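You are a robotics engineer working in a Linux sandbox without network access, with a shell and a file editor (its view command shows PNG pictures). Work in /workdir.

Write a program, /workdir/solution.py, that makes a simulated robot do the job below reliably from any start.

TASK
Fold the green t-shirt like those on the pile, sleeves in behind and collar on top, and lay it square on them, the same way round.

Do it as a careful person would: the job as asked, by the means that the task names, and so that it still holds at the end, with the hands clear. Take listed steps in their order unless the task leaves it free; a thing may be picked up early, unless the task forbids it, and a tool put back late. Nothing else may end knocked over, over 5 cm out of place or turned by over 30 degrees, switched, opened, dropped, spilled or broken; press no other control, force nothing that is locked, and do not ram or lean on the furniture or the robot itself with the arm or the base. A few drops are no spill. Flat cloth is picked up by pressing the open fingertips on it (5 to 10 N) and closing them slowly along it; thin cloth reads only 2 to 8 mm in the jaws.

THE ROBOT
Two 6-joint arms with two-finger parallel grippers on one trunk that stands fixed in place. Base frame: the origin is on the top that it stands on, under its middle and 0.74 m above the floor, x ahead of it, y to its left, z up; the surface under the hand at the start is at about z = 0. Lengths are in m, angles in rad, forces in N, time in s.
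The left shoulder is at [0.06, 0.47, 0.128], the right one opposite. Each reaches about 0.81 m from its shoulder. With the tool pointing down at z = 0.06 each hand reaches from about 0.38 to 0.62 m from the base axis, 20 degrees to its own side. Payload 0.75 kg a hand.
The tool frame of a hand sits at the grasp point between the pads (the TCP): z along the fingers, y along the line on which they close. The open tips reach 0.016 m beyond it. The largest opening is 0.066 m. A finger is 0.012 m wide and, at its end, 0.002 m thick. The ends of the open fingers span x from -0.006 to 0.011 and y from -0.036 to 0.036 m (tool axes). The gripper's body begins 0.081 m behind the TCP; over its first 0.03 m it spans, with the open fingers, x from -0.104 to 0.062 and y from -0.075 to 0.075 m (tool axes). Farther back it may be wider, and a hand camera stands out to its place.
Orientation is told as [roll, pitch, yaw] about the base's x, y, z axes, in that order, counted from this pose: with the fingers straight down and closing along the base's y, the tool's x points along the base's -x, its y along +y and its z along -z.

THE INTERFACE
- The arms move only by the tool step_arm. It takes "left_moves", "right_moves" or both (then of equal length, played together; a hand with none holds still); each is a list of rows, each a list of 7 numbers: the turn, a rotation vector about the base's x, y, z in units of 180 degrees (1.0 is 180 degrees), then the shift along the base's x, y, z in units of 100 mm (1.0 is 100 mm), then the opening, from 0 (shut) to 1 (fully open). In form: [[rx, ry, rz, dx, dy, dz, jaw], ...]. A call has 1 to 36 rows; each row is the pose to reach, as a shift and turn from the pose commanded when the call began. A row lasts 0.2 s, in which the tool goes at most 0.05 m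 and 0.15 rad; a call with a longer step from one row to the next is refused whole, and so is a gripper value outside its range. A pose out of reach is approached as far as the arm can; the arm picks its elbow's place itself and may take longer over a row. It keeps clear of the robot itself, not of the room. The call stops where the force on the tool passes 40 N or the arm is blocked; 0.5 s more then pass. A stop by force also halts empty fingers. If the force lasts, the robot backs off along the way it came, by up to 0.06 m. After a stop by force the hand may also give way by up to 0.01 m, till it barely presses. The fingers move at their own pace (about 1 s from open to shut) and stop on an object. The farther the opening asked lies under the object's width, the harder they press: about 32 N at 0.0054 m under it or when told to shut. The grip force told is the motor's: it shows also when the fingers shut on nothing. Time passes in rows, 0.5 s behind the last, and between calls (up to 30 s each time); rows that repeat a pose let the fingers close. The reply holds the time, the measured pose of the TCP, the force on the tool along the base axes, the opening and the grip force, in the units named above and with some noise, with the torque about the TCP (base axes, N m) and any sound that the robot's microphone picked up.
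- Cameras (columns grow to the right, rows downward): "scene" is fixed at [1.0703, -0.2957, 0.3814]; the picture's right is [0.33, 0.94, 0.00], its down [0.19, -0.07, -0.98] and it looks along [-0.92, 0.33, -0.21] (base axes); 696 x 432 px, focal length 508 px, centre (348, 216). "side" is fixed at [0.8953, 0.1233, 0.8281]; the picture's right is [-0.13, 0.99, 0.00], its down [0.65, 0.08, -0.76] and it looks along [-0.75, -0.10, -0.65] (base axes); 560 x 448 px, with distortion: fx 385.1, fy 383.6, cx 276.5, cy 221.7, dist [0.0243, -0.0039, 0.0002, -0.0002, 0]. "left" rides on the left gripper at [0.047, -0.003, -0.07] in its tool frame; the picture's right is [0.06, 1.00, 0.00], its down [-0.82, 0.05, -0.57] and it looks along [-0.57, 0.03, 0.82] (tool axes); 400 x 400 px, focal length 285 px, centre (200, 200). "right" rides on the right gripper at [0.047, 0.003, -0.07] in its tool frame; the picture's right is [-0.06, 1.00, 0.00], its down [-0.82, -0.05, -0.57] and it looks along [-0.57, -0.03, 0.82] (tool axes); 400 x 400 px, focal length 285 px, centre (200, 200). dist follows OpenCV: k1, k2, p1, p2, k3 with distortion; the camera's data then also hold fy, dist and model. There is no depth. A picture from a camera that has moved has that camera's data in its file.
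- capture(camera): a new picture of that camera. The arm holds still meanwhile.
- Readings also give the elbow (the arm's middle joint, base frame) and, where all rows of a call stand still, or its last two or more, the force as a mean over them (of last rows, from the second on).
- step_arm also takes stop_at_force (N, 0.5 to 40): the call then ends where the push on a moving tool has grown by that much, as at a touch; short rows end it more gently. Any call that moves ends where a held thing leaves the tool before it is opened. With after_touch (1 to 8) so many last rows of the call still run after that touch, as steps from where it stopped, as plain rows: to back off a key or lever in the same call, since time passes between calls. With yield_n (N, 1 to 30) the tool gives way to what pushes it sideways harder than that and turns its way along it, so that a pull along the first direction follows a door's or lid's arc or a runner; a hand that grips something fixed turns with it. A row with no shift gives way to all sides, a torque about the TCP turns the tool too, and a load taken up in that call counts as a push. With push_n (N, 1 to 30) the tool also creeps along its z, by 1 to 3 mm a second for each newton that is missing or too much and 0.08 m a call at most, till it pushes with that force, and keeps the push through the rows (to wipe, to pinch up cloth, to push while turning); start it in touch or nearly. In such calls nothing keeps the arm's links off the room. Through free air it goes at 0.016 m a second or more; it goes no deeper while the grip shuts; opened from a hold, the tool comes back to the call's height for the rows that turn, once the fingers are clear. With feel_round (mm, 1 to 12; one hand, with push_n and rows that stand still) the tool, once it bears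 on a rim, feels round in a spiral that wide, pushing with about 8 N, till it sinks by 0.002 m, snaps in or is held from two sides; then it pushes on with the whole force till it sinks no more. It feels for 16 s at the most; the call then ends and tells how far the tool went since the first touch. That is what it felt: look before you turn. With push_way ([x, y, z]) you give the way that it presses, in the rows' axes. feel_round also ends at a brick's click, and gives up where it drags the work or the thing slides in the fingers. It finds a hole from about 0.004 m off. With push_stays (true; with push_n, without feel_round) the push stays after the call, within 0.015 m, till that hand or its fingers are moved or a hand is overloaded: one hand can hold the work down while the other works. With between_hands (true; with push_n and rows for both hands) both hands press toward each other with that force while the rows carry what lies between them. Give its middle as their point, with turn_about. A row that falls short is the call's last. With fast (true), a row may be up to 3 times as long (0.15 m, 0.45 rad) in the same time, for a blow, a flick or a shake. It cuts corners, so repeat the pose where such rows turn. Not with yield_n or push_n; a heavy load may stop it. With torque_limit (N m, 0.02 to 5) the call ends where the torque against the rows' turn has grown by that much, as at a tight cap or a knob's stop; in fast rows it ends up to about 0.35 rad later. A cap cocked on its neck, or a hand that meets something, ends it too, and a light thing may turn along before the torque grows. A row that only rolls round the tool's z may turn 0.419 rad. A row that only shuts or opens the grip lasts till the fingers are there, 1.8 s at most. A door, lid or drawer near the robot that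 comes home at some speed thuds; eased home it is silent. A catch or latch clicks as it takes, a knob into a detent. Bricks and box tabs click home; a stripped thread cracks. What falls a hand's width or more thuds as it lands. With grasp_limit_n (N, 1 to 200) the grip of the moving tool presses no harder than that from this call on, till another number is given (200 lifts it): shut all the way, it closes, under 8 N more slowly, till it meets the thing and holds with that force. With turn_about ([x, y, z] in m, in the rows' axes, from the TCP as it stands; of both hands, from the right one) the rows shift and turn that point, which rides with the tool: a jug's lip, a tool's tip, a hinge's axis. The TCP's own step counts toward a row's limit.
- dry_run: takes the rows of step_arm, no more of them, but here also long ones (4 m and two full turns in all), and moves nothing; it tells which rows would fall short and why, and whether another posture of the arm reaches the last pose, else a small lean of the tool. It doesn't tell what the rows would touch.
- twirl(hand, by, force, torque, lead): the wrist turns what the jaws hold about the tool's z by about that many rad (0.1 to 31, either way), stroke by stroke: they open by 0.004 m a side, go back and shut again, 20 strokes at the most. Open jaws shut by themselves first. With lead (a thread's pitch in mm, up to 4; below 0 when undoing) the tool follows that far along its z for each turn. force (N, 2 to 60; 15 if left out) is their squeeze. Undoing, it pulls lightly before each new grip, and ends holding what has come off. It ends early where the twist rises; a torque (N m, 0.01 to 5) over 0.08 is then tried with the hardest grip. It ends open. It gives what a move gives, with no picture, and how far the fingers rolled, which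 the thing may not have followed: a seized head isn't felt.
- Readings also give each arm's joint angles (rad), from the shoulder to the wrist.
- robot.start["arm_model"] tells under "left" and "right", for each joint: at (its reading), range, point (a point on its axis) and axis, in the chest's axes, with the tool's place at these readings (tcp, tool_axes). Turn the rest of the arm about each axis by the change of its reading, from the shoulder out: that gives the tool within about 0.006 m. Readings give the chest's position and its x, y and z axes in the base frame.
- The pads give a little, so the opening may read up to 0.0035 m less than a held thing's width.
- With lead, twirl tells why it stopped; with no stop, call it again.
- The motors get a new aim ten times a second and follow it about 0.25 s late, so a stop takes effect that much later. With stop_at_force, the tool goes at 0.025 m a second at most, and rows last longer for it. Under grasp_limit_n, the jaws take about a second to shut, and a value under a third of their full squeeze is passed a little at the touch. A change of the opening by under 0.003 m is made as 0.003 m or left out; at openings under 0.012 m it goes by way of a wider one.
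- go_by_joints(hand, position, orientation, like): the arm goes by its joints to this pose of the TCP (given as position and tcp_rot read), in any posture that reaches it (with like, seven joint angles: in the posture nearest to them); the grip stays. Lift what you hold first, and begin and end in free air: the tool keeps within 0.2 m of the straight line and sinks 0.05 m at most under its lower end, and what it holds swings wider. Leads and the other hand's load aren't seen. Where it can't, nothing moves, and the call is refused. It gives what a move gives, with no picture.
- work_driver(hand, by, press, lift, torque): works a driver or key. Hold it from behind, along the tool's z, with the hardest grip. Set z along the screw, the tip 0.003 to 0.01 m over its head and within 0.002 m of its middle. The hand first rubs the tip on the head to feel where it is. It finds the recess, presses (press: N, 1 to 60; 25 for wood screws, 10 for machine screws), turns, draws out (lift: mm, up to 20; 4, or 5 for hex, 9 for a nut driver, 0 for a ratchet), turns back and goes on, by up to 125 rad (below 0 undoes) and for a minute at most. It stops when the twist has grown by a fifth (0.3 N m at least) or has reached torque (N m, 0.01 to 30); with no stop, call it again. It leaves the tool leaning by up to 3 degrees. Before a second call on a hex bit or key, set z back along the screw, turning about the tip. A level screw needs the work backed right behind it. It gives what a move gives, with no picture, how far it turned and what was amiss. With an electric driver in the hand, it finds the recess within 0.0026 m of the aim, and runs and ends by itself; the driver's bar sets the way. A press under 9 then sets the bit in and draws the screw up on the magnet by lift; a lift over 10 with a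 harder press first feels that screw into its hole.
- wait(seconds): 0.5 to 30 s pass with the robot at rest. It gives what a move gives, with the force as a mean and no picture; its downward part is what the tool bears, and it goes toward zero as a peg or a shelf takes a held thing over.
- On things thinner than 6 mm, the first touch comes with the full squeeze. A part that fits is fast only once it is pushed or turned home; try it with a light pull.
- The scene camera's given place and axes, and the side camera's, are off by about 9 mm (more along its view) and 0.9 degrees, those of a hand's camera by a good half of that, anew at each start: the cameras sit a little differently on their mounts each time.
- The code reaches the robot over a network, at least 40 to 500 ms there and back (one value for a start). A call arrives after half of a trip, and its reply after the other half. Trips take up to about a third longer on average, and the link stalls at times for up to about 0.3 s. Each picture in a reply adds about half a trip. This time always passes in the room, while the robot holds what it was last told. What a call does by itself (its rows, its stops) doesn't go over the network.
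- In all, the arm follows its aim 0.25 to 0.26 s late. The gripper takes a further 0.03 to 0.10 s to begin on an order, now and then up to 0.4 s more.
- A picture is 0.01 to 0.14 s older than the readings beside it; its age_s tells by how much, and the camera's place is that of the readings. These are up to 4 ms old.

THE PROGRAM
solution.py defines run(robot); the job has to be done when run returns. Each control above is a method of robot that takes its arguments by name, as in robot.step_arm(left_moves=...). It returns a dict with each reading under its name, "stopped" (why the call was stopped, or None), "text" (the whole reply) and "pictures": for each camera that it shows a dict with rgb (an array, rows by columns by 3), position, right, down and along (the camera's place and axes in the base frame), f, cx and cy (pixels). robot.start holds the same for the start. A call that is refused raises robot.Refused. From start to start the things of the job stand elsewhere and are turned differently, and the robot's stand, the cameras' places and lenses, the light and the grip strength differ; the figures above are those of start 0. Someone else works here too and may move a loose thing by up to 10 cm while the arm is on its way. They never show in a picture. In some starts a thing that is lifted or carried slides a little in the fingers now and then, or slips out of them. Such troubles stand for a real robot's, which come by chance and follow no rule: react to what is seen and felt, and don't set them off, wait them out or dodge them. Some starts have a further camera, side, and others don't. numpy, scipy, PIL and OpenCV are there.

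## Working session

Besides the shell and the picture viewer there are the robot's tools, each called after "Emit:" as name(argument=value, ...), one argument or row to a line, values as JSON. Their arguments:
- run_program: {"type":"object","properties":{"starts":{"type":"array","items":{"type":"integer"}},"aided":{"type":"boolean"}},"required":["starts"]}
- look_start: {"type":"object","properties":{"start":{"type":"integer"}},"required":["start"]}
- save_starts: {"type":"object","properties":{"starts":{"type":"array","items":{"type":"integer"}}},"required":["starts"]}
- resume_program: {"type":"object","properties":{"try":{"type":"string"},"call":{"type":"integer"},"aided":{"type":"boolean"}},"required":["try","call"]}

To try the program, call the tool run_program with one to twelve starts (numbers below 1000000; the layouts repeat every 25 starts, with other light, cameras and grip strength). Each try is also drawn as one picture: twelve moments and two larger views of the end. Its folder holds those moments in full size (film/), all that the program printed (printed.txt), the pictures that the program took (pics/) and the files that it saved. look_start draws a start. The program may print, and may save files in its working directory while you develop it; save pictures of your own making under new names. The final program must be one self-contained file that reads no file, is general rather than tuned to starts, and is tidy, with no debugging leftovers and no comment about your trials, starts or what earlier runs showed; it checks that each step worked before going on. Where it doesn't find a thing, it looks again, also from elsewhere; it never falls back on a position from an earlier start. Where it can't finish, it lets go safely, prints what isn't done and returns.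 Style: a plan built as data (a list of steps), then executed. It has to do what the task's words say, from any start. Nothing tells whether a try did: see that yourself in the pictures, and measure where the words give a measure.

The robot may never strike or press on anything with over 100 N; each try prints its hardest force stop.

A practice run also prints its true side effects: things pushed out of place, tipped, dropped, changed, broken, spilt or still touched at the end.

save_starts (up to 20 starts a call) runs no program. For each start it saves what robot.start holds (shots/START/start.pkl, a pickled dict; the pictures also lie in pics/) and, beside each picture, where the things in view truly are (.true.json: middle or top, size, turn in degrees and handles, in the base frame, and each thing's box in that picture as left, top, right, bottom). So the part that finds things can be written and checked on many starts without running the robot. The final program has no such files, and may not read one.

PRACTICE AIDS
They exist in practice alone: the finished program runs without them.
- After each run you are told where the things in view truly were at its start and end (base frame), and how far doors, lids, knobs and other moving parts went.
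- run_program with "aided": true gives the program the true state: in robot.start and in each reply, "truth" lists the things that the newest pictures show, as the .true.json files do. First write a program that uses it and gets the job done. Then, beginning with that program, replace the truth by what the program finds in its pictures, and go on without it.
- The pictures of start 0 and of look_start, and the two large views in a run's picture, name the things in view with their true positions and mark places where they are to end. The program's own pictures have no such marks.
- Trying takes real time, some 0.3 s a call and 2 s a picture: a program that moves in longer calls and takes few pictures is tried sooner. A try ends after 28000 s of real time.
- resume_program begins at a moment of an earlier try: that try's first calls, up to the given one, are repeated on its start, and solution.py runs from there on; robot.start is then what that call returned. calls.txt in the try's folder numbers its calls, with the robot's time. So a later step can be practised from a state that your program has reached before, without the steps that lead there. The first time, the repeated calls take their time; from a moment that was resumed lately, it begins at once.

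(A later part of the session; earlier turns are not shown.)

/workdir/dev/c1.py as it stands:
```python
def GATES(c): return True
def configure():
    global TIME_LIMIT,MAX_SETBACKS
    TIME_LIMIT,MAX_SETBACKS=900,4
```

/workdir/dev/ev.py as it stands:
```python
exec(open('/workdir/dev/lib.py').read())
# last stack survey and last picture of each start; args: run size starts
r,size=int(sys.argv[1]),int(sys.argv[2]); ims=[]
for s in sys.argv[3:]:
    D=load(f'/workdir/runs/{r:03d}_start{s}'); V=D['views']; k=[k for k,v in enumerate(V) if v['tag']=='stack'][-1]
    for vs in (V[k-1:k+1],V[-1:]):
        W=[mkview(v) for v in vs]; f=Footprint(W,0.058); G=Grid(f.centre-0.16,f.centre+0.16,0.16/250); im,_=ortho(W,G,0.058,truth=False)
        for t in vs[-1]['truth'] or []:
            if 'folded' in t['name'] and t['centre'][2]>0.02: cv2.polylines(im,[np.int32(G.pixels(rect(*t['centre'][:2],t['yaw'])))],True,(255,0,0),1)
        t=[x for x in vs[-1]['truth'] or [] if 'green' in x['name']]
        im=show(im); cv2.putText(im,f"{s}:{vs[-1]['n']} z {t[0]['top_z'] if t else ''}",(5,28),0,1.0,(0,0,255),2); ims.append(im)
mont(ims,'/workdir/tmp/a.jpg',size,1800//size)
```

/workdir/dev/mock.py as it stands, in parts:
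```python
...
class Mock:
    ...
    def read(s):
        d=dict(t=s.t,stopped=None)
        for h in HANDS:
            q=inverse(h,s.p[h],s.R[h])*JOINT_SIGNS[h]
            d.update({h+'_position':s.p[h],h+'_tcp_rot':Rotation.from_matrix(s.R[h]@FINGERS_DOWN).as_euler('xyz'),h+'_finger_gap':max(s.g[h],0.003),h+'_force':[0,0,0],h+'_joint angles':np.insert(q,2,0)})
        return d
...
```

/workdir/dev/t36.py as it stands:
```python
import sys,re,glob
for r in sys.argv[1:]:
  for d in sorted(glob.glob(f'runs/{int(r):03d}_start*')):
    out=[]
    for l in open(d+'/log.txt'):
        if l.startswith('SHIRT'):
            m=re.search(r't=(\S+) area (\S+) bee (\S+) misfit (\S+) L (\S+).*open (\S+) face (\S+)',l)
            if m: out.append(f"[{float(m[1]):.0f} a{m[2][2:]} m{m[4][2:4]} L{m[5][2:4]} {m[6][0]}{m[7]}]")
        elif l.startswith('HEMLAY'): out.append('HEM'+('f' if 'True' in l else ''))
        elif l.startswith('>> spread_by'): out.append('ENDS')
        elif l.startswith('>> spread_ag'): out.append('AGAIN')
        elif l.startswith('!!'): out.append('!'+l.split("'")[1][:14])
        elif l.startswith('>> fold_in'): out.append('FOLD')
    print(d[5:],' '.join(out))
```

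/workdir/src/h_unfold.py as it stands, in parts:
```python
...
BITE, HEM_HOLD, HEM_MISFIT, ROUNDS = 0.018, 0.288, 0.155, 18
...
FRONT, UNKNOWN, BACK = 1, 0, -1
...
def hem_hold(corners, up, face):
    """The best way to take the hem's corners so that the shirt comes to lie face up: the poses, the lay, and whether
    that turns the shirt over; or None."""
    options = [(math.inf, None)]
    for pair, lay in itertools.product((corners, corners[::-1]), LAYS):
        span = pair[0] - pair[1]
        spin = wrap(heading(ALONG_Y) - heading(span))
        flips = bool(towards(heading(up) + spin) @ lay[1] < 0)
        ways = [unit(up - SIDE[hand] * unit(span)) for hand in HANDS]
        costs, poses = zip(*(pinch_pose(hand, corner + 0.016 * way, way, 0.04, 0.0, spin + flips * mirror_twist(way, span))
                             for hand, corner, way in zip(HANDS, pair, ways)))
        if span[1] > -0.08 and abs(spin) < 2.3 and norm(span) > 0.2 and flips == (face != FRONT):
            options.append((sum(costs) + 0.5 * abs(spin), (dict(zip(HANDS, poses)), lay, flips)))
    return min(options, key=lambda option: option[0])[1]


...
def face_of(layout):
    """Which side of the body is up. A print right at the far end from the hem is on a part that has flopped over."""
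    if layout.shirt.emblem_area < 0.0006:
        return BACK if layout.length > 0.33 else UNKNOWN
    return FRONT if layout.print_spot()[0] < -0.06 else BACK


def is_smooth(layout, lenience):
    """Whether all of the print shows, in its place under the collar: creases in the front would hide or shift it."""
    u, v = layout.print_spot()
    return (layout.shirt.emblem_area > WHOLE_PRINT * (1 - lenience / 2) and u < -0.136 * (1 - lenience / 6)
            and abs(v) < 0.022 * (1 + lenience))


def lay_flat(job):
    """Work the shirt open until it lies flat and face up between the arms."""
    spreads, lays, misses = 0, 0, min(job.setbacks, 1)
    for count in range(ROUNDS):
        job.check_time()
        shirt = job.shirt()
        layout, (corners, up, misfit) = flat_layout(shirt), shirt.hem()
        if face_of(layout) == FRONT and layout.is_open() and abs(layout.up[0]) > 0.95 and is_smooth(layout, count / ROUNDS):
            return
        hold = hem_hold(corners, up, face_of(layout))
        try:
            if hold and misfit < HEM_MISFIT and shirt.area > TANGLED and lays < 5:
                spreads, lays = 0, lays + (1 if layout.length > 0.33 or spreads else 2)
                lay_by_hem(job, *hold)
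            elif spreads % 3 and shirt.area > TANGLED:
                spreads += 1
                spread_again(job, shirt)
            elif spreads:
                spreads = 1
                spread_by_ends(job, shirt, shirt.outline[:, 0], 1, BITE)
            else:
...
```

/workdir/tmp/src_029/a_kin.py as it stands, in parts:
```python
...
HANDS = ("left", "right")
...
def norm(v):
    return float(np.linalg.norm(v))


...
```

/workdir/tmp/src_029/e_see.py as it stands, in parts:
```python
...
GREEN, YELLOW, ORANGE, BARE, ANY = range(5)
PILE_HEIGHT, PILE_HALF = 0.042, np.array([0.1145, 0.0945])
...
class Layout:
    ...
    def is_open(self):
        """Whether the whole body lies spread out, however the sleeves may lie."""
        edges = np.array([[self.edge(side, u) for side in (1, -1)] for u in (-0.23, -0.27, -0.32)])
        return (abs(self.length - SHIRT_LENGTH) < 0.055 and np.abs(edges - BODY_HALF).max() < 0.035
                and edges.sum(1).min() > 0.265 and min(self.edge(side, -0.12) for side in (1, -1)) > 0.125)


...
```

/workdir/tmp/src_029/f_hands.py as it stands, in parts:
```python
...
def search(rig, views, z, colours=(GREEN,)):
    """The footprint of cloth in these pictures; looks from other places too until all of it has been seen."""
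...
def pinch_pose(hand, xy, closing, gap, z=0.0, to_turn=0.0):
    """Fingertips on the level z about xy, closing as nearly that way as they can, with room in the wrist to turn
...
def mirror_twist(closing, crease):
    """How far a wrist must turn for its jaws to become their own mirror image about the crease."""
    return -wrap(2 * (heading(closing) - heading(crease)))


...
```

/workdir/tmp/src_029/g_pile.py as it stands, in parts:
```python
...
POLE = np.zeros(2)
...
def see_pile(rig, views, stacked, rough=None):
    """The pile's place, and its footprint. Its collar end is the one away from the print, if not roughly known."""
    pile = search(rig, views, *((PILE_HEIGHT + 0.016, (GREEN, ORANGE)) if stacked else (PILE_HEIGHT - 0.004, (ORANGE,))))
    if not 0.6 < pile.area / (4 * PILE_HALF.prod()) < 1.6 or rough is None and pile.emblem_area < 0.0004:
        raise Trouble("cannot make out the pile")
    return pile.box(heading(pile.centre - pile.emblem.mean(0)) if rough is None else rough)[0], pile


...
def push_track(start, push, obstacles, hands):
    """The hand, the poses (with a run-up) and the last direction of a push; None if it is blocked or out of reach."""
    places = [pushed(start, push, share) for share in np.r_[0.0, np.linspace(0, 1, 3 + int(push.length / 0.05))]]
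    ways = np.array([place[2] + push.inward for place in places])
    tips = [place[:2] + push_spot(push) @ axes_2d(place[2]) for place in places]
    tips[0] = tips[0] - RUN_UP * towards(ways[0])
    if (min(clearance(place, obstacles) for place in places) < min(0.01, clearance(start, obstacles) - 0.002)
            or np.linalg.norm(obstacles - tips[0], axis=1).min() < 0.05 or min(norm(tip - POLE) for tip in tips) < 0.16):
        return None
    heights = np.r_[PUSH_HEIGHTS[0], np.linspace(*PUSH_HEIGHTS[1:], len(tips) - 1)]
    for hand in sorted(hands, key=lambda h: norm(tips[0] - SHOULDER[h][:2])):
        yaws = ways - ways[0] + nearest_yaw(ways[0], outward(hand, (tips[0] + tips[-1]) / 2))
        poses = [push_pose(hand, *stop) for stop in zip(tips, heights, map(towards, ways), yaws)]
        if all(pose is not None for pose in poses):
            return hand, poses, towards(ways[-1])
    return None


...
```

View /workdir/tmp/a.jpg

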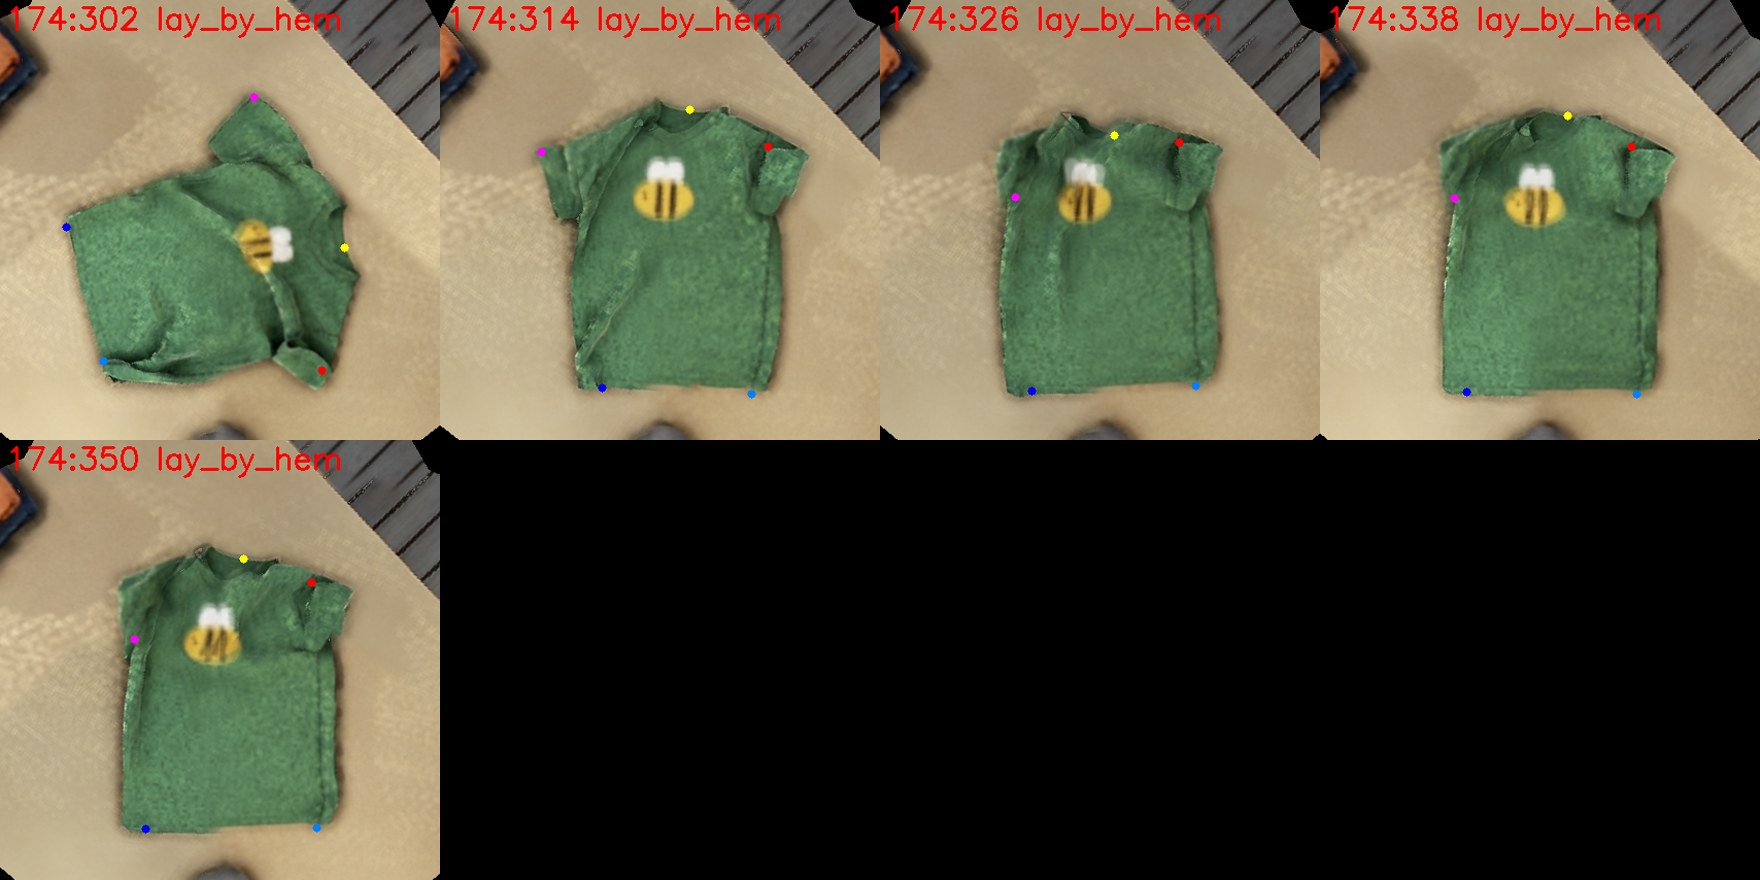

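```bash
cd /workdir; python - <<'EOF'
p='src/h_unfold.py'; s=open(p).read()
s=s.replace("""        if face_of(layout) == FRONT and layout.is_open() and abs(layout.up[0]) > 0.95 and is_smooth(layout, count / ROUNDS):
            return
""","""        face_up = face_of(layout) == FRONT and layout.is_open() and abs(layout.up[0]) > 0.95
        if face_up and is_smooth(layout, count / ROUNDS):
            return
""")
s=s.replace("lays + (1 if layout.length > 0.33 or spreads else 2)","lays + (1 if not face_up and (layout.length > 0.33 or spreads) else 2)")
open(p,'w').write(s)
EOF
awk 'length>120{print FILENAME": "FNR": "length}' src/*.py; dev/mk.sh dev/e8.py dev/c1.py; for k in 1 2; do OMP_NUM_THREADS=1 timeout 280 python dev/mockrun.py $k | tail -3; grep -n "CREASE\|setback\|CRASH\|not done\|^END\|DEMAND" tmp/log.txt | head -20; done
```

```text
src/g_pile.py: 22: 121
src/g_pile.py: 73: 121
src/h_unfold.py: 90: 123
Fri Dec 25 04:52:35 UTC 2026
107:CREASE gaps 0.003 0.003 width 0.280 spin 0.00 {'left': np.float64(0.0), 'right': np.float64(0.0)}
131:CREASE gaps 0.003 0.003 width 0.158 spin 1.62 {'left': np.float64(0.15), 'right': np.float64(0.35)}
145:CREASE gaps 0.003 0.003 width 0.136 spin 1.63 {'left': np.float64(0.1894420908266494), 'right': np.float64(0.3894420908266494)}
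193:CREASE gaps 0.003 0.003 width 0.144 spin -1.60 {'left': np.float64(0.15407628529303158), 'right': np.float64(0.3540762852930316)}
220:CREASE gaps 0.003 0.003 width 0.144 spin 0.08 {'left': np.float64(0.1523604635571213), 'right': np.float64(0.1523604635571213)}
247:CREASE gaps 0.003 0.003 width 0.146 spin 0.21 {'left': np.float64(0.15), 'right': np.float64(0.15)}
274:CREASE gaps 0.003 0.003 width 0.155 spin 0.38 {'left': np.float64(0.15), 'right': np.float64(0.15)}
349:END 307.80000000000007 2.468130588531494
106:CREASE gaps 0.003 0.003 width 0.280 spin 0.00 {'left': np.float64(0.0), 'right': np.float64(0.0)}
123:DEMAND failed: the shirt is not folded at the right length
125:setback in 'fold its sides and sleeves behind': the shirt is not folded at the right length
224:CREASE gaps 0.003 0.003 width 0.280 spin 0.00 {'left': np.float64(0.0), 'right': np.float64(0.0)}
241:DEMAND failed: the shirt is not folded at the right length
243:setback in 'fold its sides and sleeves behind': the shirt is not folded at the right length
342:CREASE gaps 0.003 0.003 width 0.280 spin 0.00 {'left': np.float64(0.0), 'right': np.float64(0.0)}
359:DEMAND failed: the shirt is not folded at the right length
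361:setback in 'fold its sides and sleeves behind': the shirt is not folded at the right length
460:CREASE gaps 0.003 0.003 width 0.280 spin 0.00 {'left': np.float64(0.0), 'right': np.float64(0.0)}
477:DEMAND failed: the shirt is not folded at the right length
479:setback in 'fold its sides and sleeves behind': the shirt is not folded at the right length
578:CREASE gaps 0.003 0.003 width 0.280 spin 0.00 {'left': np.float64(0.0), 'right': np.float64(0.0)}
595:DEMAND failed: the shirt is not folded at the right length
597:setback in 'fold its sides and sleeves behind': the shirt is not folded at the right length
600:not done: clear the space between the arms
601:not done: lay the shirt flat, face up
602:not done: fold its lower half behind
603:not done: fold its sides and sleeves behind
604:not done: slide the pile between the arms
```

```bash
cd /workdir; grep -n "HALF" tmp/log.txt | head -3; grep -n "0\.22\|0\.23\|0\.24" dev/mock*.py | head; grep -h "^HALF" runs/02[6-9]_start*/log.txt | awk '{print $3}' | sort | uniq -c | tr '\n' ' '
```

```text
122:HALF L 0.221 [ 0.205 -0.04  -3.142] edges [0.152 0.152 0.22  0.22 ] top [-0.013 -0.015] bee [-0.139  0.   ]
240:HALF L 0.197 [0.498 0.056 2.851] edges [0.128 0.108 0.148 0.091] top [-0.028 -0.112] bee [-0.098 -0.002]
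358:HALF L 0.197 [0.498 0.056 2.851] edges [0.128 0.108 0.148 0.091] top [-0.028 -0.112] bee [-0.098 -0.002]
dev/mock.py:43:FLAT=sym([(-0.01,0.02),(0,0.047),(-0.035,0.15),(-0.1,0.245),(-0.175,0.205),(-0.16,0.152),(-0.42,0.152)])
dev/mock.py:57:HALFF=sym([(-0.01,0.02),(0,0.047),(-0.035,0.15),(-0.1,0.22),(-0.175,0.2),(-0.16,0.152),(-0.222,0.152)])
dev/mock2.py:10:    return foot(sym([(-0.01,0.02),(0,0.047),(-0.035,0.15),(-0.1,0.245),(-0.175,0.205),(-0.16,0.152),(-0.215,0.152)]),np.r_[np.array([0.31,-0.03])+0.11*towards(a),a])
dev/mockrun.py:20:    if t=='spread_by_ends': return foot(sym([(0.13,0.08),(-0.13,0.24)]),np.r_[0.33,0,0.1])
      1 0.210       1 0.211       1 0.213       2 0.215       2 0.216       3 0.217       4 0.218       4 0.219       3 0.220       1 0.221       8 0.222       5 0.223       1 0.224       1 0.225       5 0.226       2 0.227       4 0.228       1 0.229       1 0.230       1 0.231       2 0.232       1 0.233       1 0.234       1 0.235       1 0.247       1 0.254       1 0.261 
```

```bash
cd /workdir; sed -i '57s/-0.222,0.152/-0.214,0.152/' dev/mock.py; python - <<'EOF'
p='src/g_pile.py'; s=open(p).read()
s=s.replace("""    pile = search(rig, views, *((PILE_HEIGHT + 0.016, (GREEN, ORANGE)) if stacked else (PILE_HEIGHT - 0.004, (ORANGE,))))
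""","""    level, colours = (PILE_HEIGHT + 0.016, (GREEN, ORANGE)) if stacked else (PILE_HEIGHT - 0.004, (ORANGE,))
    pile = search(rig, views, level, colours)
""")
s=s.replace("""            or np.linalg.norm(obstacles - tips[0], axis=1).min() < 0.05 or min(norm(tip - POLE) for tip in tips) < 0.16):
""","""            or np.linalg.norm(obstacles - tips[0], axis=1).min() < 0.05
            or min(norm(tip - POLE) for tip in tips) < 0.16):
""")
open(p,'w').write(s)
p='src/h_unfold.py'; s=open(p).read()
s=s.replace("""        costs, poses = zip(*(pinch_pose(hand, corner + 0.016 * way, way, 0.04, 0.0, spin + flips * mirror_twist(way, span))
                             for hand, corner, way in zip(HANDS, pair, ways)))
""","""        turns = [spin + flips * mirror_twist(way, span) for way in ways]
        costs, poses = zip(*(pinch_pose(hand, corner + 0.016 * way, way, 0.04, to_turn=turn)
                             for hand, corner, way, turn in zip(HANDS, pair, ways, turns)))
""")
open(p,'w').write(s)
EOF
awk 'length>120{print FILENAME": "FNR": "length}' src/*.py; dev/mk.sh dev/e8.py dev/c1.py; for k in 1 2; do OMP_NUM_THREADS=1 timeout 280 python dev/mockrun.py $k | tail -3; grep -n "CREASE\|setback\|CRASH\|not done\|^END\|DEMAND" tmp/log.txt | cut -c1-170 | head -14; done; cp -r src tmp/src_030
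```

```text
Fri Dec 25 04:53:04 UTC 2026
107:CREASE gaps 0.003 0.003 width 0.280 spin 0.00 {'left': np.float64(0.0), 'right': np.float64(0.0)}
131:CREASE gaps 0.003 0.003 width 0.150 spin 1.62 {'left': np.float64(0.15), 'right': np.float64(0.35)}
145:CREASE gaps 0.003 0.003 width 0.128 spin 1.63 {'left': np.float64(0.2253760964922693), 'right': np.float64(0.4253760964922693)}
193:CREASE gaps 0.003 0.003 width 0.140 spin -1.60 {'left': np.float64(0.17199593722230822), 'right': np.float64(0.3719959372223082)}
220:CREASE gaps 0.003 0.003 width 0.140 spin 0.08 {'left': np.float64(0.17027351416258157), 'right': np.float64(0.17027351416258157)}
247:CREASE gaps 0.003 0.003 width 0.143 spin 0.21 {'left': np.float64(0.16093487322800615), 'right': np.float64(0.16093487322800615)}
274:CREASE gaps 0.003 0.003 width 0.152 spin 0.39 {'left': np.float64(0.15), 'right': np.float64(0.15)}
349:END 307.80000000000007 2.6285243034362793
106:CREASE gaps 0.003 0.003 width 0.280 spin 0.00 {'left': np.float64(0.0), 'right': np.float64(0.0)}
130:CREASE gaps 0.003 0.003 width 0.150 spin 1.52 {'left': np.float64(0.15), 'right': np.float64(0.35)}
144:CREASE gaps 0.003 0.003 width 0.128 spin 1.51 {'left': np.float64(0.2253173956585728), 'right': np.float64(0.42531739565857285)}
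192:CREASE gaps 0.003 0.003 width 0.140 spin -1.58 {'left': np.float64(0.1724269897353048), 'right': np.float64(0.3724269897353048)}
219:CREASE gaps 0.003 0.003 width 0.136 spin -0.10 {'left': np.float64(0.18910334317492175), 'right': np.float64(0.3891033431749218)}
246:CREASE gaps 0.003 0.003 width 0.141 spin -0.28 {'left': np.float64(0.16923647005801457), 'right': np.float64(0.3692364700580146)}
273:CREASE gaps 0.003 0.003 width 0.155 spin -0.49 {'left': np.float64(0.15), 'right': np.float64(0.35)}
350:END 325.2 2.7116682529449463
```

Emit:
run_program(
  starts=[175,176,177,178,179,180,181,182,183,184,185,186],
  aided=true,
)

```text
start 175: the program ran to its end; ended at 391 s after 189 calls; force stops 0; side effects: none; picture: runs/030_start175/film.png
truly, at the start (base frame, m): green t-shirt middle [0.274, -0.116, 0.029], its own corners (two of the hem, then the upper outer ends) [[0.322, -0.105, 0.001], [0.274, -0.103, 0.001], [0.22, -0.038, 0.002], [0.294, -0.217, 0.005]], the middle of its top edge [0.223, -0.139, 0.002], 22% lying open
truly, at the end (base frame, m): green t-shirt middle [0.321, 0.484, 0.053], its own corners (two of the hem, then the upper outer ends) [[0.236, 0.477, 0.043], [0.228, 0.494, 0.043], [0.287, 0.436, 0.051], [0.345, 0.493, 0.043]], the middle of its top edge [0.197, 0.476, 0.05], 29% lying open; folded t-shirt middle [0.303, 0.483, 0.031], turned 90.0 degrees; folded t-shirt middle [0.302, 0.483, 0.01], turned 90.0 degrees

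start 176: the program ran to its end; ended at 419 s after 206 calls; force stops 0; side effects: none; picture: runs/030_start176/film.png
truly, at the start (base frame, m): green t-shirt middle [0.286, -0.086, 0.029], its own corners (two of the hem, then the upper outer ends) [[0.332, -0.066, 0.001], [0.284, -0.074, 0.001], [0.219, -0.019, 0.002], [0.325, -0.181, 0.005]], the middle of its top edge [0.24, -0.118, 0.002], 22% lying open; folded t-shirt middle [0.307, 0.483, 0.031], turned 91.0 degrees; folded t-shirt middle [0.309, 0.48, 0.01], turned 89.0 degrees
truly, at the end (base frame, m): green t-shirt middle [0.323, 0.473, 0.054], its own corners (two of the hem, then the upper outer ends) [[0.241, 0.483, 0.044], [0.228, 0.483, 0.043], [0.308, 0.436, 0.057], [0.335, 0.47, 0.043]], the middle of its top edge [0.204, 0.452, 0.051], 28% lying open; folded t-shirt middle [0.3, 0.483, 0.031], turned 93.0 degrees; folded t-shirt middle [0.298, 0.478, 0.01], turned 92.0 degrees

start 177: the program ran to its end; ended at 845 s after 400 calls; force stops 0; side effects: none; picture: runs/030_start177/film.png
truly, at the start (base frame, m): green t-shirt middle [0.357, 0.249, 0.029], its own corners (two of the hem, then the upper outer ends) [[0.307, 0.249, 0.001], [0.354, 0.237, 0.001], [0.391, 0.161, 0.002], [0.36, 0.352, 0.005]], the middle of its top edge [0.412, 0.26, 0.002], 21% lying open; folded t-shirt middle [0.293, -0.383, 0.031], turned -89.0 degrees; folded t-shirt middle [0.291, -0.38, 0.01], turned -91.0 degrees
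truly, at the end (base frame, m): green t-shirt middle [0.304, -0.387, 0.053], its own corners (two of the hem, then the upper outer ends) [[0.411, -0.332, 0.043], [0.384, -0.403, 0.043], [0.344, -0.376, 0.043], [0.312, -0.401, 0.055]], the middle of its top edge [0.414, -0.377, 0.046], 30% lying open; folded t-shirt middle [0.313, -0.383, 0.031], turned -94.0 degrees; folded t-shirt middle [0.312, -0.384, 0.01], turned -93.0 degrees

start 178: the program ran to its end; ended at 523 s after 218 calls; force stops 0; side effects: none; picture: runs/030_start178/film.png
truly, at the start (base frame, m): green t-shirt middle [0.324, -0.153, 0.029], its own corners (two of the hem, then the upper outer ends) [[0.372, -0.141, 0.001], [0.324, -0.14, 0.001], [0.27, -0.075, 0.002], [0.345, -0.254, 0.005]], the middle of its top edge [0.273, -0.176, 0.002], 21% lying open; folded t-shirt middle [0.307, 0.483, 0.031], turned 91.0 degrees; folded t-shirt middle [0.309, 0.48, 0.01], turned 89.0 degrees
truly, at the end (base frame, m): green t-shirt middle [0.329, 0.482, 0.053], its own corners (two of the hem, then the upper outer ends) [[0.265, 0.469, 0.043], [0.235, 0.498, 0.043], [0.285, 0.437, 0.051], [0.335, 0.502, 0.042]], the middle of its top edge [0.205, 0.48, 0.043], 29% lying open; folded t-shirt middle [0.311, 0.487, 0.031], turned 95.0 degrees; folded t-shirt middle [0.308, 0.482, 0.01], turned 93.0 degrees

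start 179: the program ran to its end; ended at 439 s after 192 calls; force stops 0; side effects: none; picture: runs/030_start179/film.png
truly, at the start (base frame, m): green t-shirt middle [0.434, -0.159, 0.029], its own corners (two of the hem, then the upper outer ends) [[0.481, -0.144, 0.001], [0.433, -0.147, 0.001], [0.374, -0.087, 0.002], [0.464, -0.258, 0.005]], the middle of its top edge [0.385, -0.187, 0.002], 22% lying open
truly, at the end (base frame, m): green t-shirt middle [0.42, 0.482, 0.053], its own corners (two of the hem, then the upper outer ends) [[0.329, 0.491, 0.043], [0.332, 0.515, 0.043], [0.415, 0.442, 0.051], [0.408, 0.484, 0.043]], the middle of its top edge [0.306, 0.493, 0.045], 28% lying open; folded t-shirt middle [0.405, 0.491, 0.031], turned 86.0 degrees; folded t-shirt middle [0.405, 0.493, 0.01], turned 85.0 degrees

start 180: the program ran to its end; ended at 383 s after 194 calls; force stops 0; side effects: none; picture: runs/030_start180/film.png
truly, at the start (base frame, m): green t-shirt middle [0.42, -0.117, 0.029], its own corners (two of the hem, then the upper outer ends) [[0.47, -0.114, 0.001], [0.423, -0.104, 0.001], [0.381, -0.03, 0.002], [0.423, -0.22, 0.005]], the middle of its top edge [0.366, -0.13, 0.002], 22% lying open
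truly, at the end (base frame, m): green t-shirt middle [0.429, 0.486, 0.052], its own corners (two of the hem, then the upper outer ends) [[0.376, 0.492, 0.049], [0.371, 0.535, 0.051], [0.393, 0.455, 0.051], [0.417, 0.495, 0.042]], the middle of its top edge [0.299, 0.494, 0.043], 31% lying open; folded t-shirt middle [0.411, 0.5, 0.031], turned 88.0 degrees; folded t-shirt middle [0.408, 0.493, 0.01], turned 85.0 degrees

start 181: the program ran to its end; ended at 372 s after 188 calls; force stops 0; side effects: none; picture: runs/030_start181/film.png
truly, at the start (base frame, m): green t-shirt middle [0.179, -0.01, 0.029], its own corners (two of the hem, then the upper outer ends) [[0.219, -0.04, 0.001], [0.188, -0.002, 0.001], [0.202, 0.081, 0.002], [0.116, -0.092, 0.005]], the middle of its top edge [0.127, 0.013, 0.002], 22% lying open; folded t-shirt middle [0.559, 0.407, 0.031], turned 46.0 degrees; folded t-shirt middle [0.558, 0.404, 0.01], turned 44.0 degrees
truly, at the end (base frame, m): green t-shirt middle [0.571, 0.405, 0.053], its own corners (two of the hem, then the upper outer ends) [[0.524, 0.452, 0.043], [0.504, 0.469, 0.043], [0.527, 0.377, 0.052], [0.606, 0.39, 0.046]], the middle of its top edge [0.464, 0.464, 0.045], 27% lying open; folded t-shirt middle [0.559, 0.41, 0.031], turned 55.0 degrees; folded t-shirt middle [0.546, 0.409, 0.01], turned 54.0 degrees

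start 182: the program ran to its end; ended at 465 s after 229 calls; force stops 0; side effects: none; picture: runs/030_start182/film.png
truly, at the start (base frame, m): green t-shirt middle [0.401, 0.183, 0.029], its own corners (two of the hem, then the upper outer ends) [[0.352, 0.193, 0.001], [0.395, 0.171, 0.001], [0.416, 0.089, 0.002], [0.426, 0.283, 0.005]], the middle of its top edge [0.457, 0.182, 0.002], 22% lying open; folded t-shirt middle [0.343, -0.433, 0.031], turned -89.0 degrees; folded t-shirt middle [0.341, -0.43, 0.01], turned -91.0 degrees
truly, at the end (base frame, m): green t-shirt middle [0.329, -0.44, 0.054], its own corners (two of the hem, then the upper outer ends) [[0.424, -0.396, 0.043], [0.394, -0.438, 0.058], [0.393, -0.431, 0.042], [0.348, -0.486, 0.056]], the middle of its top edge [0.45, -0.434, 0.043], 29% lying open; folded t-shirt middle [0.347, -0.433, 0.031], turned -92.0 degrees; folded t-shirt middle [0.347, -0.435, 0.01], turned -91.0 degrees

start 183: the program ran to its end; ended at 631 s after 262 calls; force stops 0; side effects: none; picture: runs/030_start183/film.png
truly, at the start (base frame, m): green t-shirt middle [0.418, -0.06, 0.029], its own corners (two of the hem, then the upper outer ends) [[0.466, -0.071, 0.001], [0.424, -0.048, 0.001], [0.404, 0.034, 0.002], [0.393, -0.16, 0.005]], the middle of its top edge [0.362, -0.058, 0.002], 22% lying open; folded t-shirt middle [0.407, 0.483, 0.031], turned 91.0 degrees; folded t-shirt middle [0.409, 0.48, 0.01], turned 89.0 degrees
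truly, at the end (base frame, m): green t-shirt middle [0.424, 0.484, 0.052], its own corners (two of the hem, then the upper outer ends) [[0.354, 0.489, 0.043], [0.339, 0.545, 0.047], [0.383, 0.473, 0.057], [0.446, 0.505, 0.043]], the middle of its top edge [0.306, 0.487, 0.045], 29% lying open; folded t-shirt middle [0.407, 0.498, 0.031], turned 85.0 degrees; folded t-shirt middle [0.406, 0.496, 0.01], turned 81.0 degrees

start 184: the program ran to its end; ended at 373 s after 177 calls; force stops 0; side effects: none; picture: runs/030_start184/film.png
truly, at the start (base frame, m): green t-shirt middle [0.13, -0.055, 0.029], its own corners (two of the hem, then the upper outer ends) [[0.179, -0.063, 0.001], [0.135, -0.043, 0.001], [0.111, 0.038, 0.002], [0.11, -0.156, 0.005]], the middle of its top edge [0.074, -0.056, 0.002], 21% lying open; folded t-shirt middle [0.559, 0.407, 0.031], turned 46.0 degrees; folded t-shirt middle [0.557, 0.404, 0.01], turned 44.0 degrees
truly, at the end (base frame, m): green t-shirt middle [0.569, 0.386, 0.053], its own corners (two of the hem, then the upper outer ends) [[0.492, 0.446, 0.043], [0.502, 0.442, 0.043], [0.53, 0.354, 0.052], [0.591, 0.387, 0.043]], the middle of its top edge [0.469, 0.444, 0.055], 26% lying open; folded t-shirt middle [0.562, 0.407, 0.031], turned 54.0 degrees; folded t-shirt middle [0.555, 0.398, 0.01], turned 53.0 degrees

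start 185: the program ran to its end; ended at 425 s after 192 calls; force stops 0; side effects: none; picture: runs/030_start185/film.png
truly, at the start (base frame, m): green t-shirt middle [0.345, -0.145, 0.029], its own corners (two of the hem, then the upper outer ends) [[0.395, -0.145, 0.001], [0.348, -0.133, 0.001], [0.31, -0.057, 0.002], [0.343, -0.248, 0.005]], the middle of its top edge [0.29, -0.156, 0.002], 22% lying open
truly, at the end (base frame, m): green t-shirt middle [0.332, 0.479, 0.053], its own corners (two of the hem, then the upper outer ends) [[0.26, 0.481, 0.043], [0.224, 0.503, 0.043], [0.31, 0.432, 0.059], [0.318, 0.506, 0.043]], the middle of its top edge [0.215, 0.464, 0.045], 28% lying open; folded t-shirt middle [0.311, 0.487, 0.031], turned 99.0 degrees; folded t-shirt middle [0.31, 0.477, 0.01], turned 95.0 degrees

start 186: the program ran to its end; ended at 449 s after 217 calls; force stops 0; side effects: none; picture: runs/030_start186/film.png
truly, at the start (base frame, m): green t-shirt middle [0.411, -0.096, 0.029], its own corners (two of the hem, then the upper outer ends) [[0.458, -0.08, 0.001], [0.41, -0.084, 0.001], [0.35, -0.024, 0.002], [0.442, -0.195, 0.005]], the middle of its top edge [0.363, -0.125, 0.002], 21% lying open
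truly, at the end (base frame, m): green t-shirt middle [0.425, 0.488, 0.054], its own corners (two of the hem, then the upper outer ends) [[0.347, 0.479, 0.043], [0.332, 0.528, 0.043], [0.399, 0.448, 0.052], [0.426, 0.51, 0.042]], the middle of its top edge [0.303, 0.492, 0.043], 29% lying open
```

```bash
cd /workdir; grep -h "setback\|not done\|CRASH" runs/030_start*/log.txt; for s in $(seq 175 186); do echo "== $s"; grep "STACKERR\|DEMAND\|setback" runs/030_start$s/log.txt | cut -c1-150; done; python dev/t47.py 030; python dev/t36.py 030; python dev/ev.py 30 440 $(seq 175 186)
```

```text
setback in 'fold its lower half behind': the fingers shut on nothing
== 175
STACKERR True 0.016 [ -6.  -6.  -4.   5.   8.   8. -13.  -2.] bee [-0.051 -0.009] beyond 0.008 pile [0.328 0.04  3.23 ]
STACKERR True 0.022 [  5.  -6.  -7.   2.   6.   9. -13.  -1.] bee [-0.047 -0.012] beyond 0.009 pile [0.328 0.04  3.23 ]
== 176
STACKERR True 0.016 [-15. -15.  -3.   4.  -7.  -7.   3.   7.] bee [-0.055  0.004] beyond 0.009 pile [0.333 0.04  3.242]
STACKERR True 0.022 [-11. -16.  -3.   4. -15.  -6.   3.   4.] bee [-0.054  0.003] beyond 0.006 pile [0.333 0.04  3.242]
== 177
STACKERR True 0.016 [ -3.  -3.  -9. -15.   2.   2.   6.   6.] bee [-0.035  0.001] beyond 0.008 pile [ 0.321 -0.002 -0.153]
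STACKERR True 0.022 [-16.  -3.  -7. -14.  19.   1.   8.   7.] bee [-0.034 -0.001] beyond 0.019 pile [ 0.321 -0.002 -0.153]
== 178
STACKERR False 0.016 [-25. -25.  11.  16.  -3.  -3.  -4.   8.] bee [-0.053  0.006] beyond 0.019 pile [ 0.343  0.041 -3.058]
STACKERR True 0.018 [-13. -13.  -8.   7.  -3.  -3.  -1.   8.] bee [-0.042 -0.008] beyond 0.009 pile [ 0.343  0.041 -3.058]
STACKERR True 0.022 [ -2.  -3. -12.   2.   4.  -5.   3.   9.] bee [-0.039 -0.009] beyond 0.009 pile [ 0.343  0.041 -3.058]
== 179
STACKERR True 0.016 [-4. -4. -2. -3. -2. -2. -1.  7.] bee [-0.044  0.01 ] beyond 0.009 pile [0.329 0.041 3.172]
STACKERR True 0.022 [-9.  0. -4. -5. -3. -2.  1.  5.] bee [-0.042  0.008] beyond 0.006 pile [0.329 0.041 3.172]
== 180
setback in 'fold its lower half behind': the fingers shut on nothing
STACKERR True 0.016 [-0. -0. -2.  4. -5. -5.  3.  9.] bee [-0.029  0.01 ] beyond 0.011 pile [ 0.339  0.041 -3.185]
STACKERR True 0.022 [ 3.  4. -1.  3. -2. -3.  1.  9.] bee [-0.029  0.007] beyond 0.010 pile [ 0.339  0.041 -3.185]
== 181
STACKERR True 0.016 [  0.   0. -12.  -0.  -1.  -1. -12.   3.] bee [-0.039  0.005] beyond 0.004 pile [0.329 0.036 3.22 ]
STACKERR True 0.022 [  1.  -9. -23.  -4.  -5.  -1. -17.   0.] bee [-0.035  0.   ] beyond 0.001 pile [0.329 0.036 3.22 ]
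== 182
STACKERR True 0.016 [-4. -4.  2.  7. -9. -9.  1. -6.] bee [-0.042  0.003] beyond 0.007 pile [0.339 0.019 0.002]
STACKERR True 0.022 [-11.  -4.   4.   9.  -2.  -5.  -1.  -4.] bee [-0.044  0.003] beyond 0.009 pile [0.339 0.019 0.002]
== 183
STACKERR True 0.016 [-8. -8. -9.  0.  4.  4. -7.  4.] bee [-0.041 -0.003] beyond 0.004 pile [ 0.333  0.038 -3.237]
STACKERR True 0.022 [ -1. -13. -12.  -0.  12.   2.  -8.   4.] bee [-0.041 -0.002] beyond 0.013 pile [ 0.333  0.038 -3.237]
== 184
STACKERR True 0.016 [-12. -12.  -7.  -1.  -7.  -7.   1.   3.] bee [-0.05   0.012] beyond 0.007 pile [0.327 0.033 3.102]
STACKERR True 0.022 [-10. -15.  -5.  -1. -17.  -6.   1.   3.] bee [-0.051  0.009] beyond 0.007 pile [0.327 0.033 3.102]
== 185
STACKERR True 0.016 [-3. -3. -4. -0. -7. -7. -1.  8.] bee [-0.05   0.005] beyond 0.008 pile [ 0.334  0.04  -3.055]
STACKERR True 0.022 [-9. -2. -5. -4.  4. -5. -5.  8.] bee [-0.047  0.   ] beyond 0.008 pile [ 0.334  0.04  -3.055]
== 186
STACKERR True 0.016 [-1. -1. -4. -2. -4. -4. -6.  8.] bee [-0.043  0.001] beyond 0.008 pile [0.331 0.039 3.18 ]
STACKERR True 0.022 [ -3.   4.  -7.  -6.  10.  -2. -10.   5.] bee [-0.039 -0.006] beyond 0.010 pile [0.331 0.039 3.18 ]
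30 175 -1 L 0.223 bee [-161.   -1.] neck [-3. -5.] hem [ -33.  167.  -15. -145.] ct [-53.  96.] lt [-207.  105.] g [6.7 6.2] | L 0.224 bend 2 hem u [-16. -33.] stick 12
30 176 -1 L 0.219 bee [-159.    9.] neck [ 1. -5.] hem [ -20.  149.  -16. -138.] ct [-49.  97.] lt [-206.  107.] g [4.3 6.4] | L 0.218 bend 1 hem u [-29. -25.] stick 7
30 177 1 L 0.215 bee [-151.   -6.] neck [-5. -1.] hem [  -3.  141.  -29. -158.] ct [-42.  93.] lt [-195.  107.] g [6.7 4. ] | L 0.207 bend 1 hem u [  1. -22.] stick 11
30 178 -1 L 0.222 bee [-147.   -9.] neck [ 7. -2.] hem [ -34.  144.  -27. -173.] ct [-50.  97.] lt [-206.  105.] g [4.3 4.6] | L 0.218 bend 6 hem u [-35. -34.] stick 11
30 179 -1 L 0.217 bee [-153.    4.] neck [-8.  5.] hem [ -18.  152.  -10. -151.] ct [-48.  98.] lt [-205.  107.] g [5.  4.2] | L 0.224 bend 2 hem u [-23. -36.] stick 13
30 180 -1 L 0.227 bee [-151.   -1.] neck [ 0. -2.] hem [ -64.  136.  -50. -144.] ct [-53.  96.] lt [-208.  106.] g [4.6 6.1] | L 0.220 bend 3 hem u [-32. -58.] stick 10
30 181 -1 L 0.215 bee [-146.   -4.] neck [-1. -1.] hem [ -43.  148.  -18. -156.] ct [-56.  95.] lt [-199.  107.] g [6.4 4. ] | L 0.211 bend 2 hem u [-23. -33.] stick 14
30 182 1 L 0.224 bee [-152.    9.] neck [-1.  0.] hem [ -30.  141.  -70. -156.] ct [-56.  98.] lt [-203.  106.] g [6.2 6.2] | L 0.224 bend 2 hem u [-23. -61.] stick 14
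30 183 -1 L 0.219 bee [-153.   -5.] neck [-7. -6.] hem [ -52.  136.  -12. -158.] ct [-48.  99.] lt [-198.  107.] g [5.9 6.2] | L 0.209 bend 1 hem u [-24. -30.] stick 9
30 184 -1 L 0.212 bee [-151.    5.] neck [-8. -4.] hem [ -33.  149.  -16. -159.] ct [-55.  96.] lt [-203.  105.] g [5.2 4.7] | L 0.217 bend 2 hem u [-14. -37.] stick 13
30 185 -1 L 0.22 bee [-159.   -2.] neck [-2.  0.] hem [ -13.  143.  -32. -143.] ct [-50.  97.] lt [-201.  107.] g [6.1 4.6] | L 0.220 bend 2 hem u [-24. -24.] stick 13
30 186 -1 L 0.221 bee [-157.   -0.] neck [-4. -5.] hem [ -27.  146.  -28. -154.] ct [-51.  96.] lt [-201.  107.] g [6.  4.4] | L 0.216 bend 3 hem u [-26. -23.] stick 14
030_start175 [63 a031 m37 L13 F-1] ENDS [152 a100 m04 L30 F0] HEMf [182 a115 m12 L39 T-1] HEMf [207 a103 m14 L34 F1] HEM [237 a140 m07 L41 T1] FOLD [237 a140 m07 L41 T1] [262 a079 m20 L21 F1]
030_start176 [57 a029 m39 L13 F-1] ENDS [136 a070 m11 L26 F0] HEMf [167 a101 m11 L37 T-1] HEMf [191 a101 m09 L33 F1] HEM [222 a109 m05 L33 F1] HEM [254 a134 m06 L42 T1] FOLD [254 a134 m06 L42 T1] [282 a072 m14 L21 F1]
030_start177 [61 a033 m34 L16 F0] ENDS [164 a054 m29 L17 F0] ENDS [227 a073 m23 L19 F-1] AGAIN [262 a062 m18 L17 F0] ENDS [320 a073 m19 L23 F1] AGAIN [354 a057 m16 L14 F0] ENDS [415 a089 m11 L30 F1] HEM [445 a116 m10 L41 F1] HEM [479 a123 m11 L39 T1] HEM [512 a114 m07 L37 F1] HEM [541 a116 m06 L37 F1] HEM [570 a117 m08 L36 F1] ENDS [630 a067 m21 L18 F1] AGAIN [665 a095 m03 L29 F0] HEMf [692 a109 m07 L38 T1] FOLD [692 a109 m07 L38 T1] [720 a072 m18 L19 F1]
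030_start178 [76 a031 m36 L14 F-1] ENDS [177 a077 m18 L26 F0] AGAIN [216 a113 m04 L34 F-1] HEMf [249 a117 m07 L38 T-1] HEMf [277 a109 m09 L36 T1] HEM [309 a122 m04 L41 T1] FOLD [309 a122 m04 L41 T1] [340 a071 m16 L22 F1]
030_start179 [73 a032 m33 L14 F0] ENDS [167 a099 m06 L28 F0] HEMf [196 a111 m05 L38 T-1] HEMf [224 a106 m08 L33 F1] HEM [256 a126 m06 L40 T1] FOLD [256 a126 m06 L40 T1] [288 a074 m19 L20 F1]
030_start180 [58 a030 m35 L13 F0] ENDS [136 a121 m05 L36 F1] HEM [164 a121 m03 L39 T1] HEM [192 a127 m05 L40 T1] FOLD [192 a127 m05 L40 T1] !the fingers sh !the fingers sh FOLD [213 a128 m06 L39 T1] [240 a077 m18 L23 F1]
030_start181 [56 a029 m39 L11 F0] ENDS [133 a085 m11 L30 F1] HEM [166 a114 m07 L36 F1] HEM [193 a131 m07 L41 T1] FOLD [193 a131 m07 L41 T1] [221 a075 m20 L17 F1]
030_start182 [59 a033 m35 L15 F0] ENDS [132 a073 m14 L19 F1] HEM [161 a067 m12 L20 F1] HEM [192 a070 m10 L26 F1] HEM [227 a111 m04 L33 F-1] ENDS [284 a120 m04 L34 F1] HEM [313 a130 m05 L41 T1] FOLD [313 a130 m05 L41 T1] [341 a077 m17 L20 F1]
030_start183 [76 a031 m34 L15 F0] ENDS [168 a058 m12 L20 F0] ENDS [233 a077 m21 L18 F-1] AGAIN [267 a057 m09 L18 F0] ENDS [336 a072 m21 L18 F1] AGAIN [374 a090 m04 L26 F-1] HEMf [409 a115 m10 L38 T1] HEM [441 a140 m03 L42 T1] FOLD [441 a140 m03 L42 T1] [474 a075 m22 L19 F1]
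030_start184 [65 a029 m40 L11 F-1] ENDS [166 a109 m04 L36 F1] HEM [199 a129 m05 L40 T1] FOLD [199 a129 m05 L40 T1] [228 a071 m19 L20 F1]
030_start185 [66 a032 m34 L11 F-1] ENDS [143 a090 m18 L31 F0] AGAIN [178 a101 m04 L29 F0] HEMf [206 a104 m07 L40 T-1] HEMf [232 a121 m11 L39 F1] HEM [263 a131 m08 L41 T1] FOLD [263 a131 m08 L41 T1] [292 a076 m20 L20 F1]
030_start186 [60 a032 m35 L14 F0] ENDS [142 a094 m17 L28 F0] AGAIN [177 a092 m05 L26 F0] HEMf [203 a114 m07 L37 T-1] HEMf [229 a095 m09 L31 F1] HEM [260 a134 m04 L40 T1] HEM [290 a142 m06 L41 T1] FOLD [290 a142 m06 L41 T1] [315 a077 m20 L20 F1]
```

View /workdir/tmp/a.jpg

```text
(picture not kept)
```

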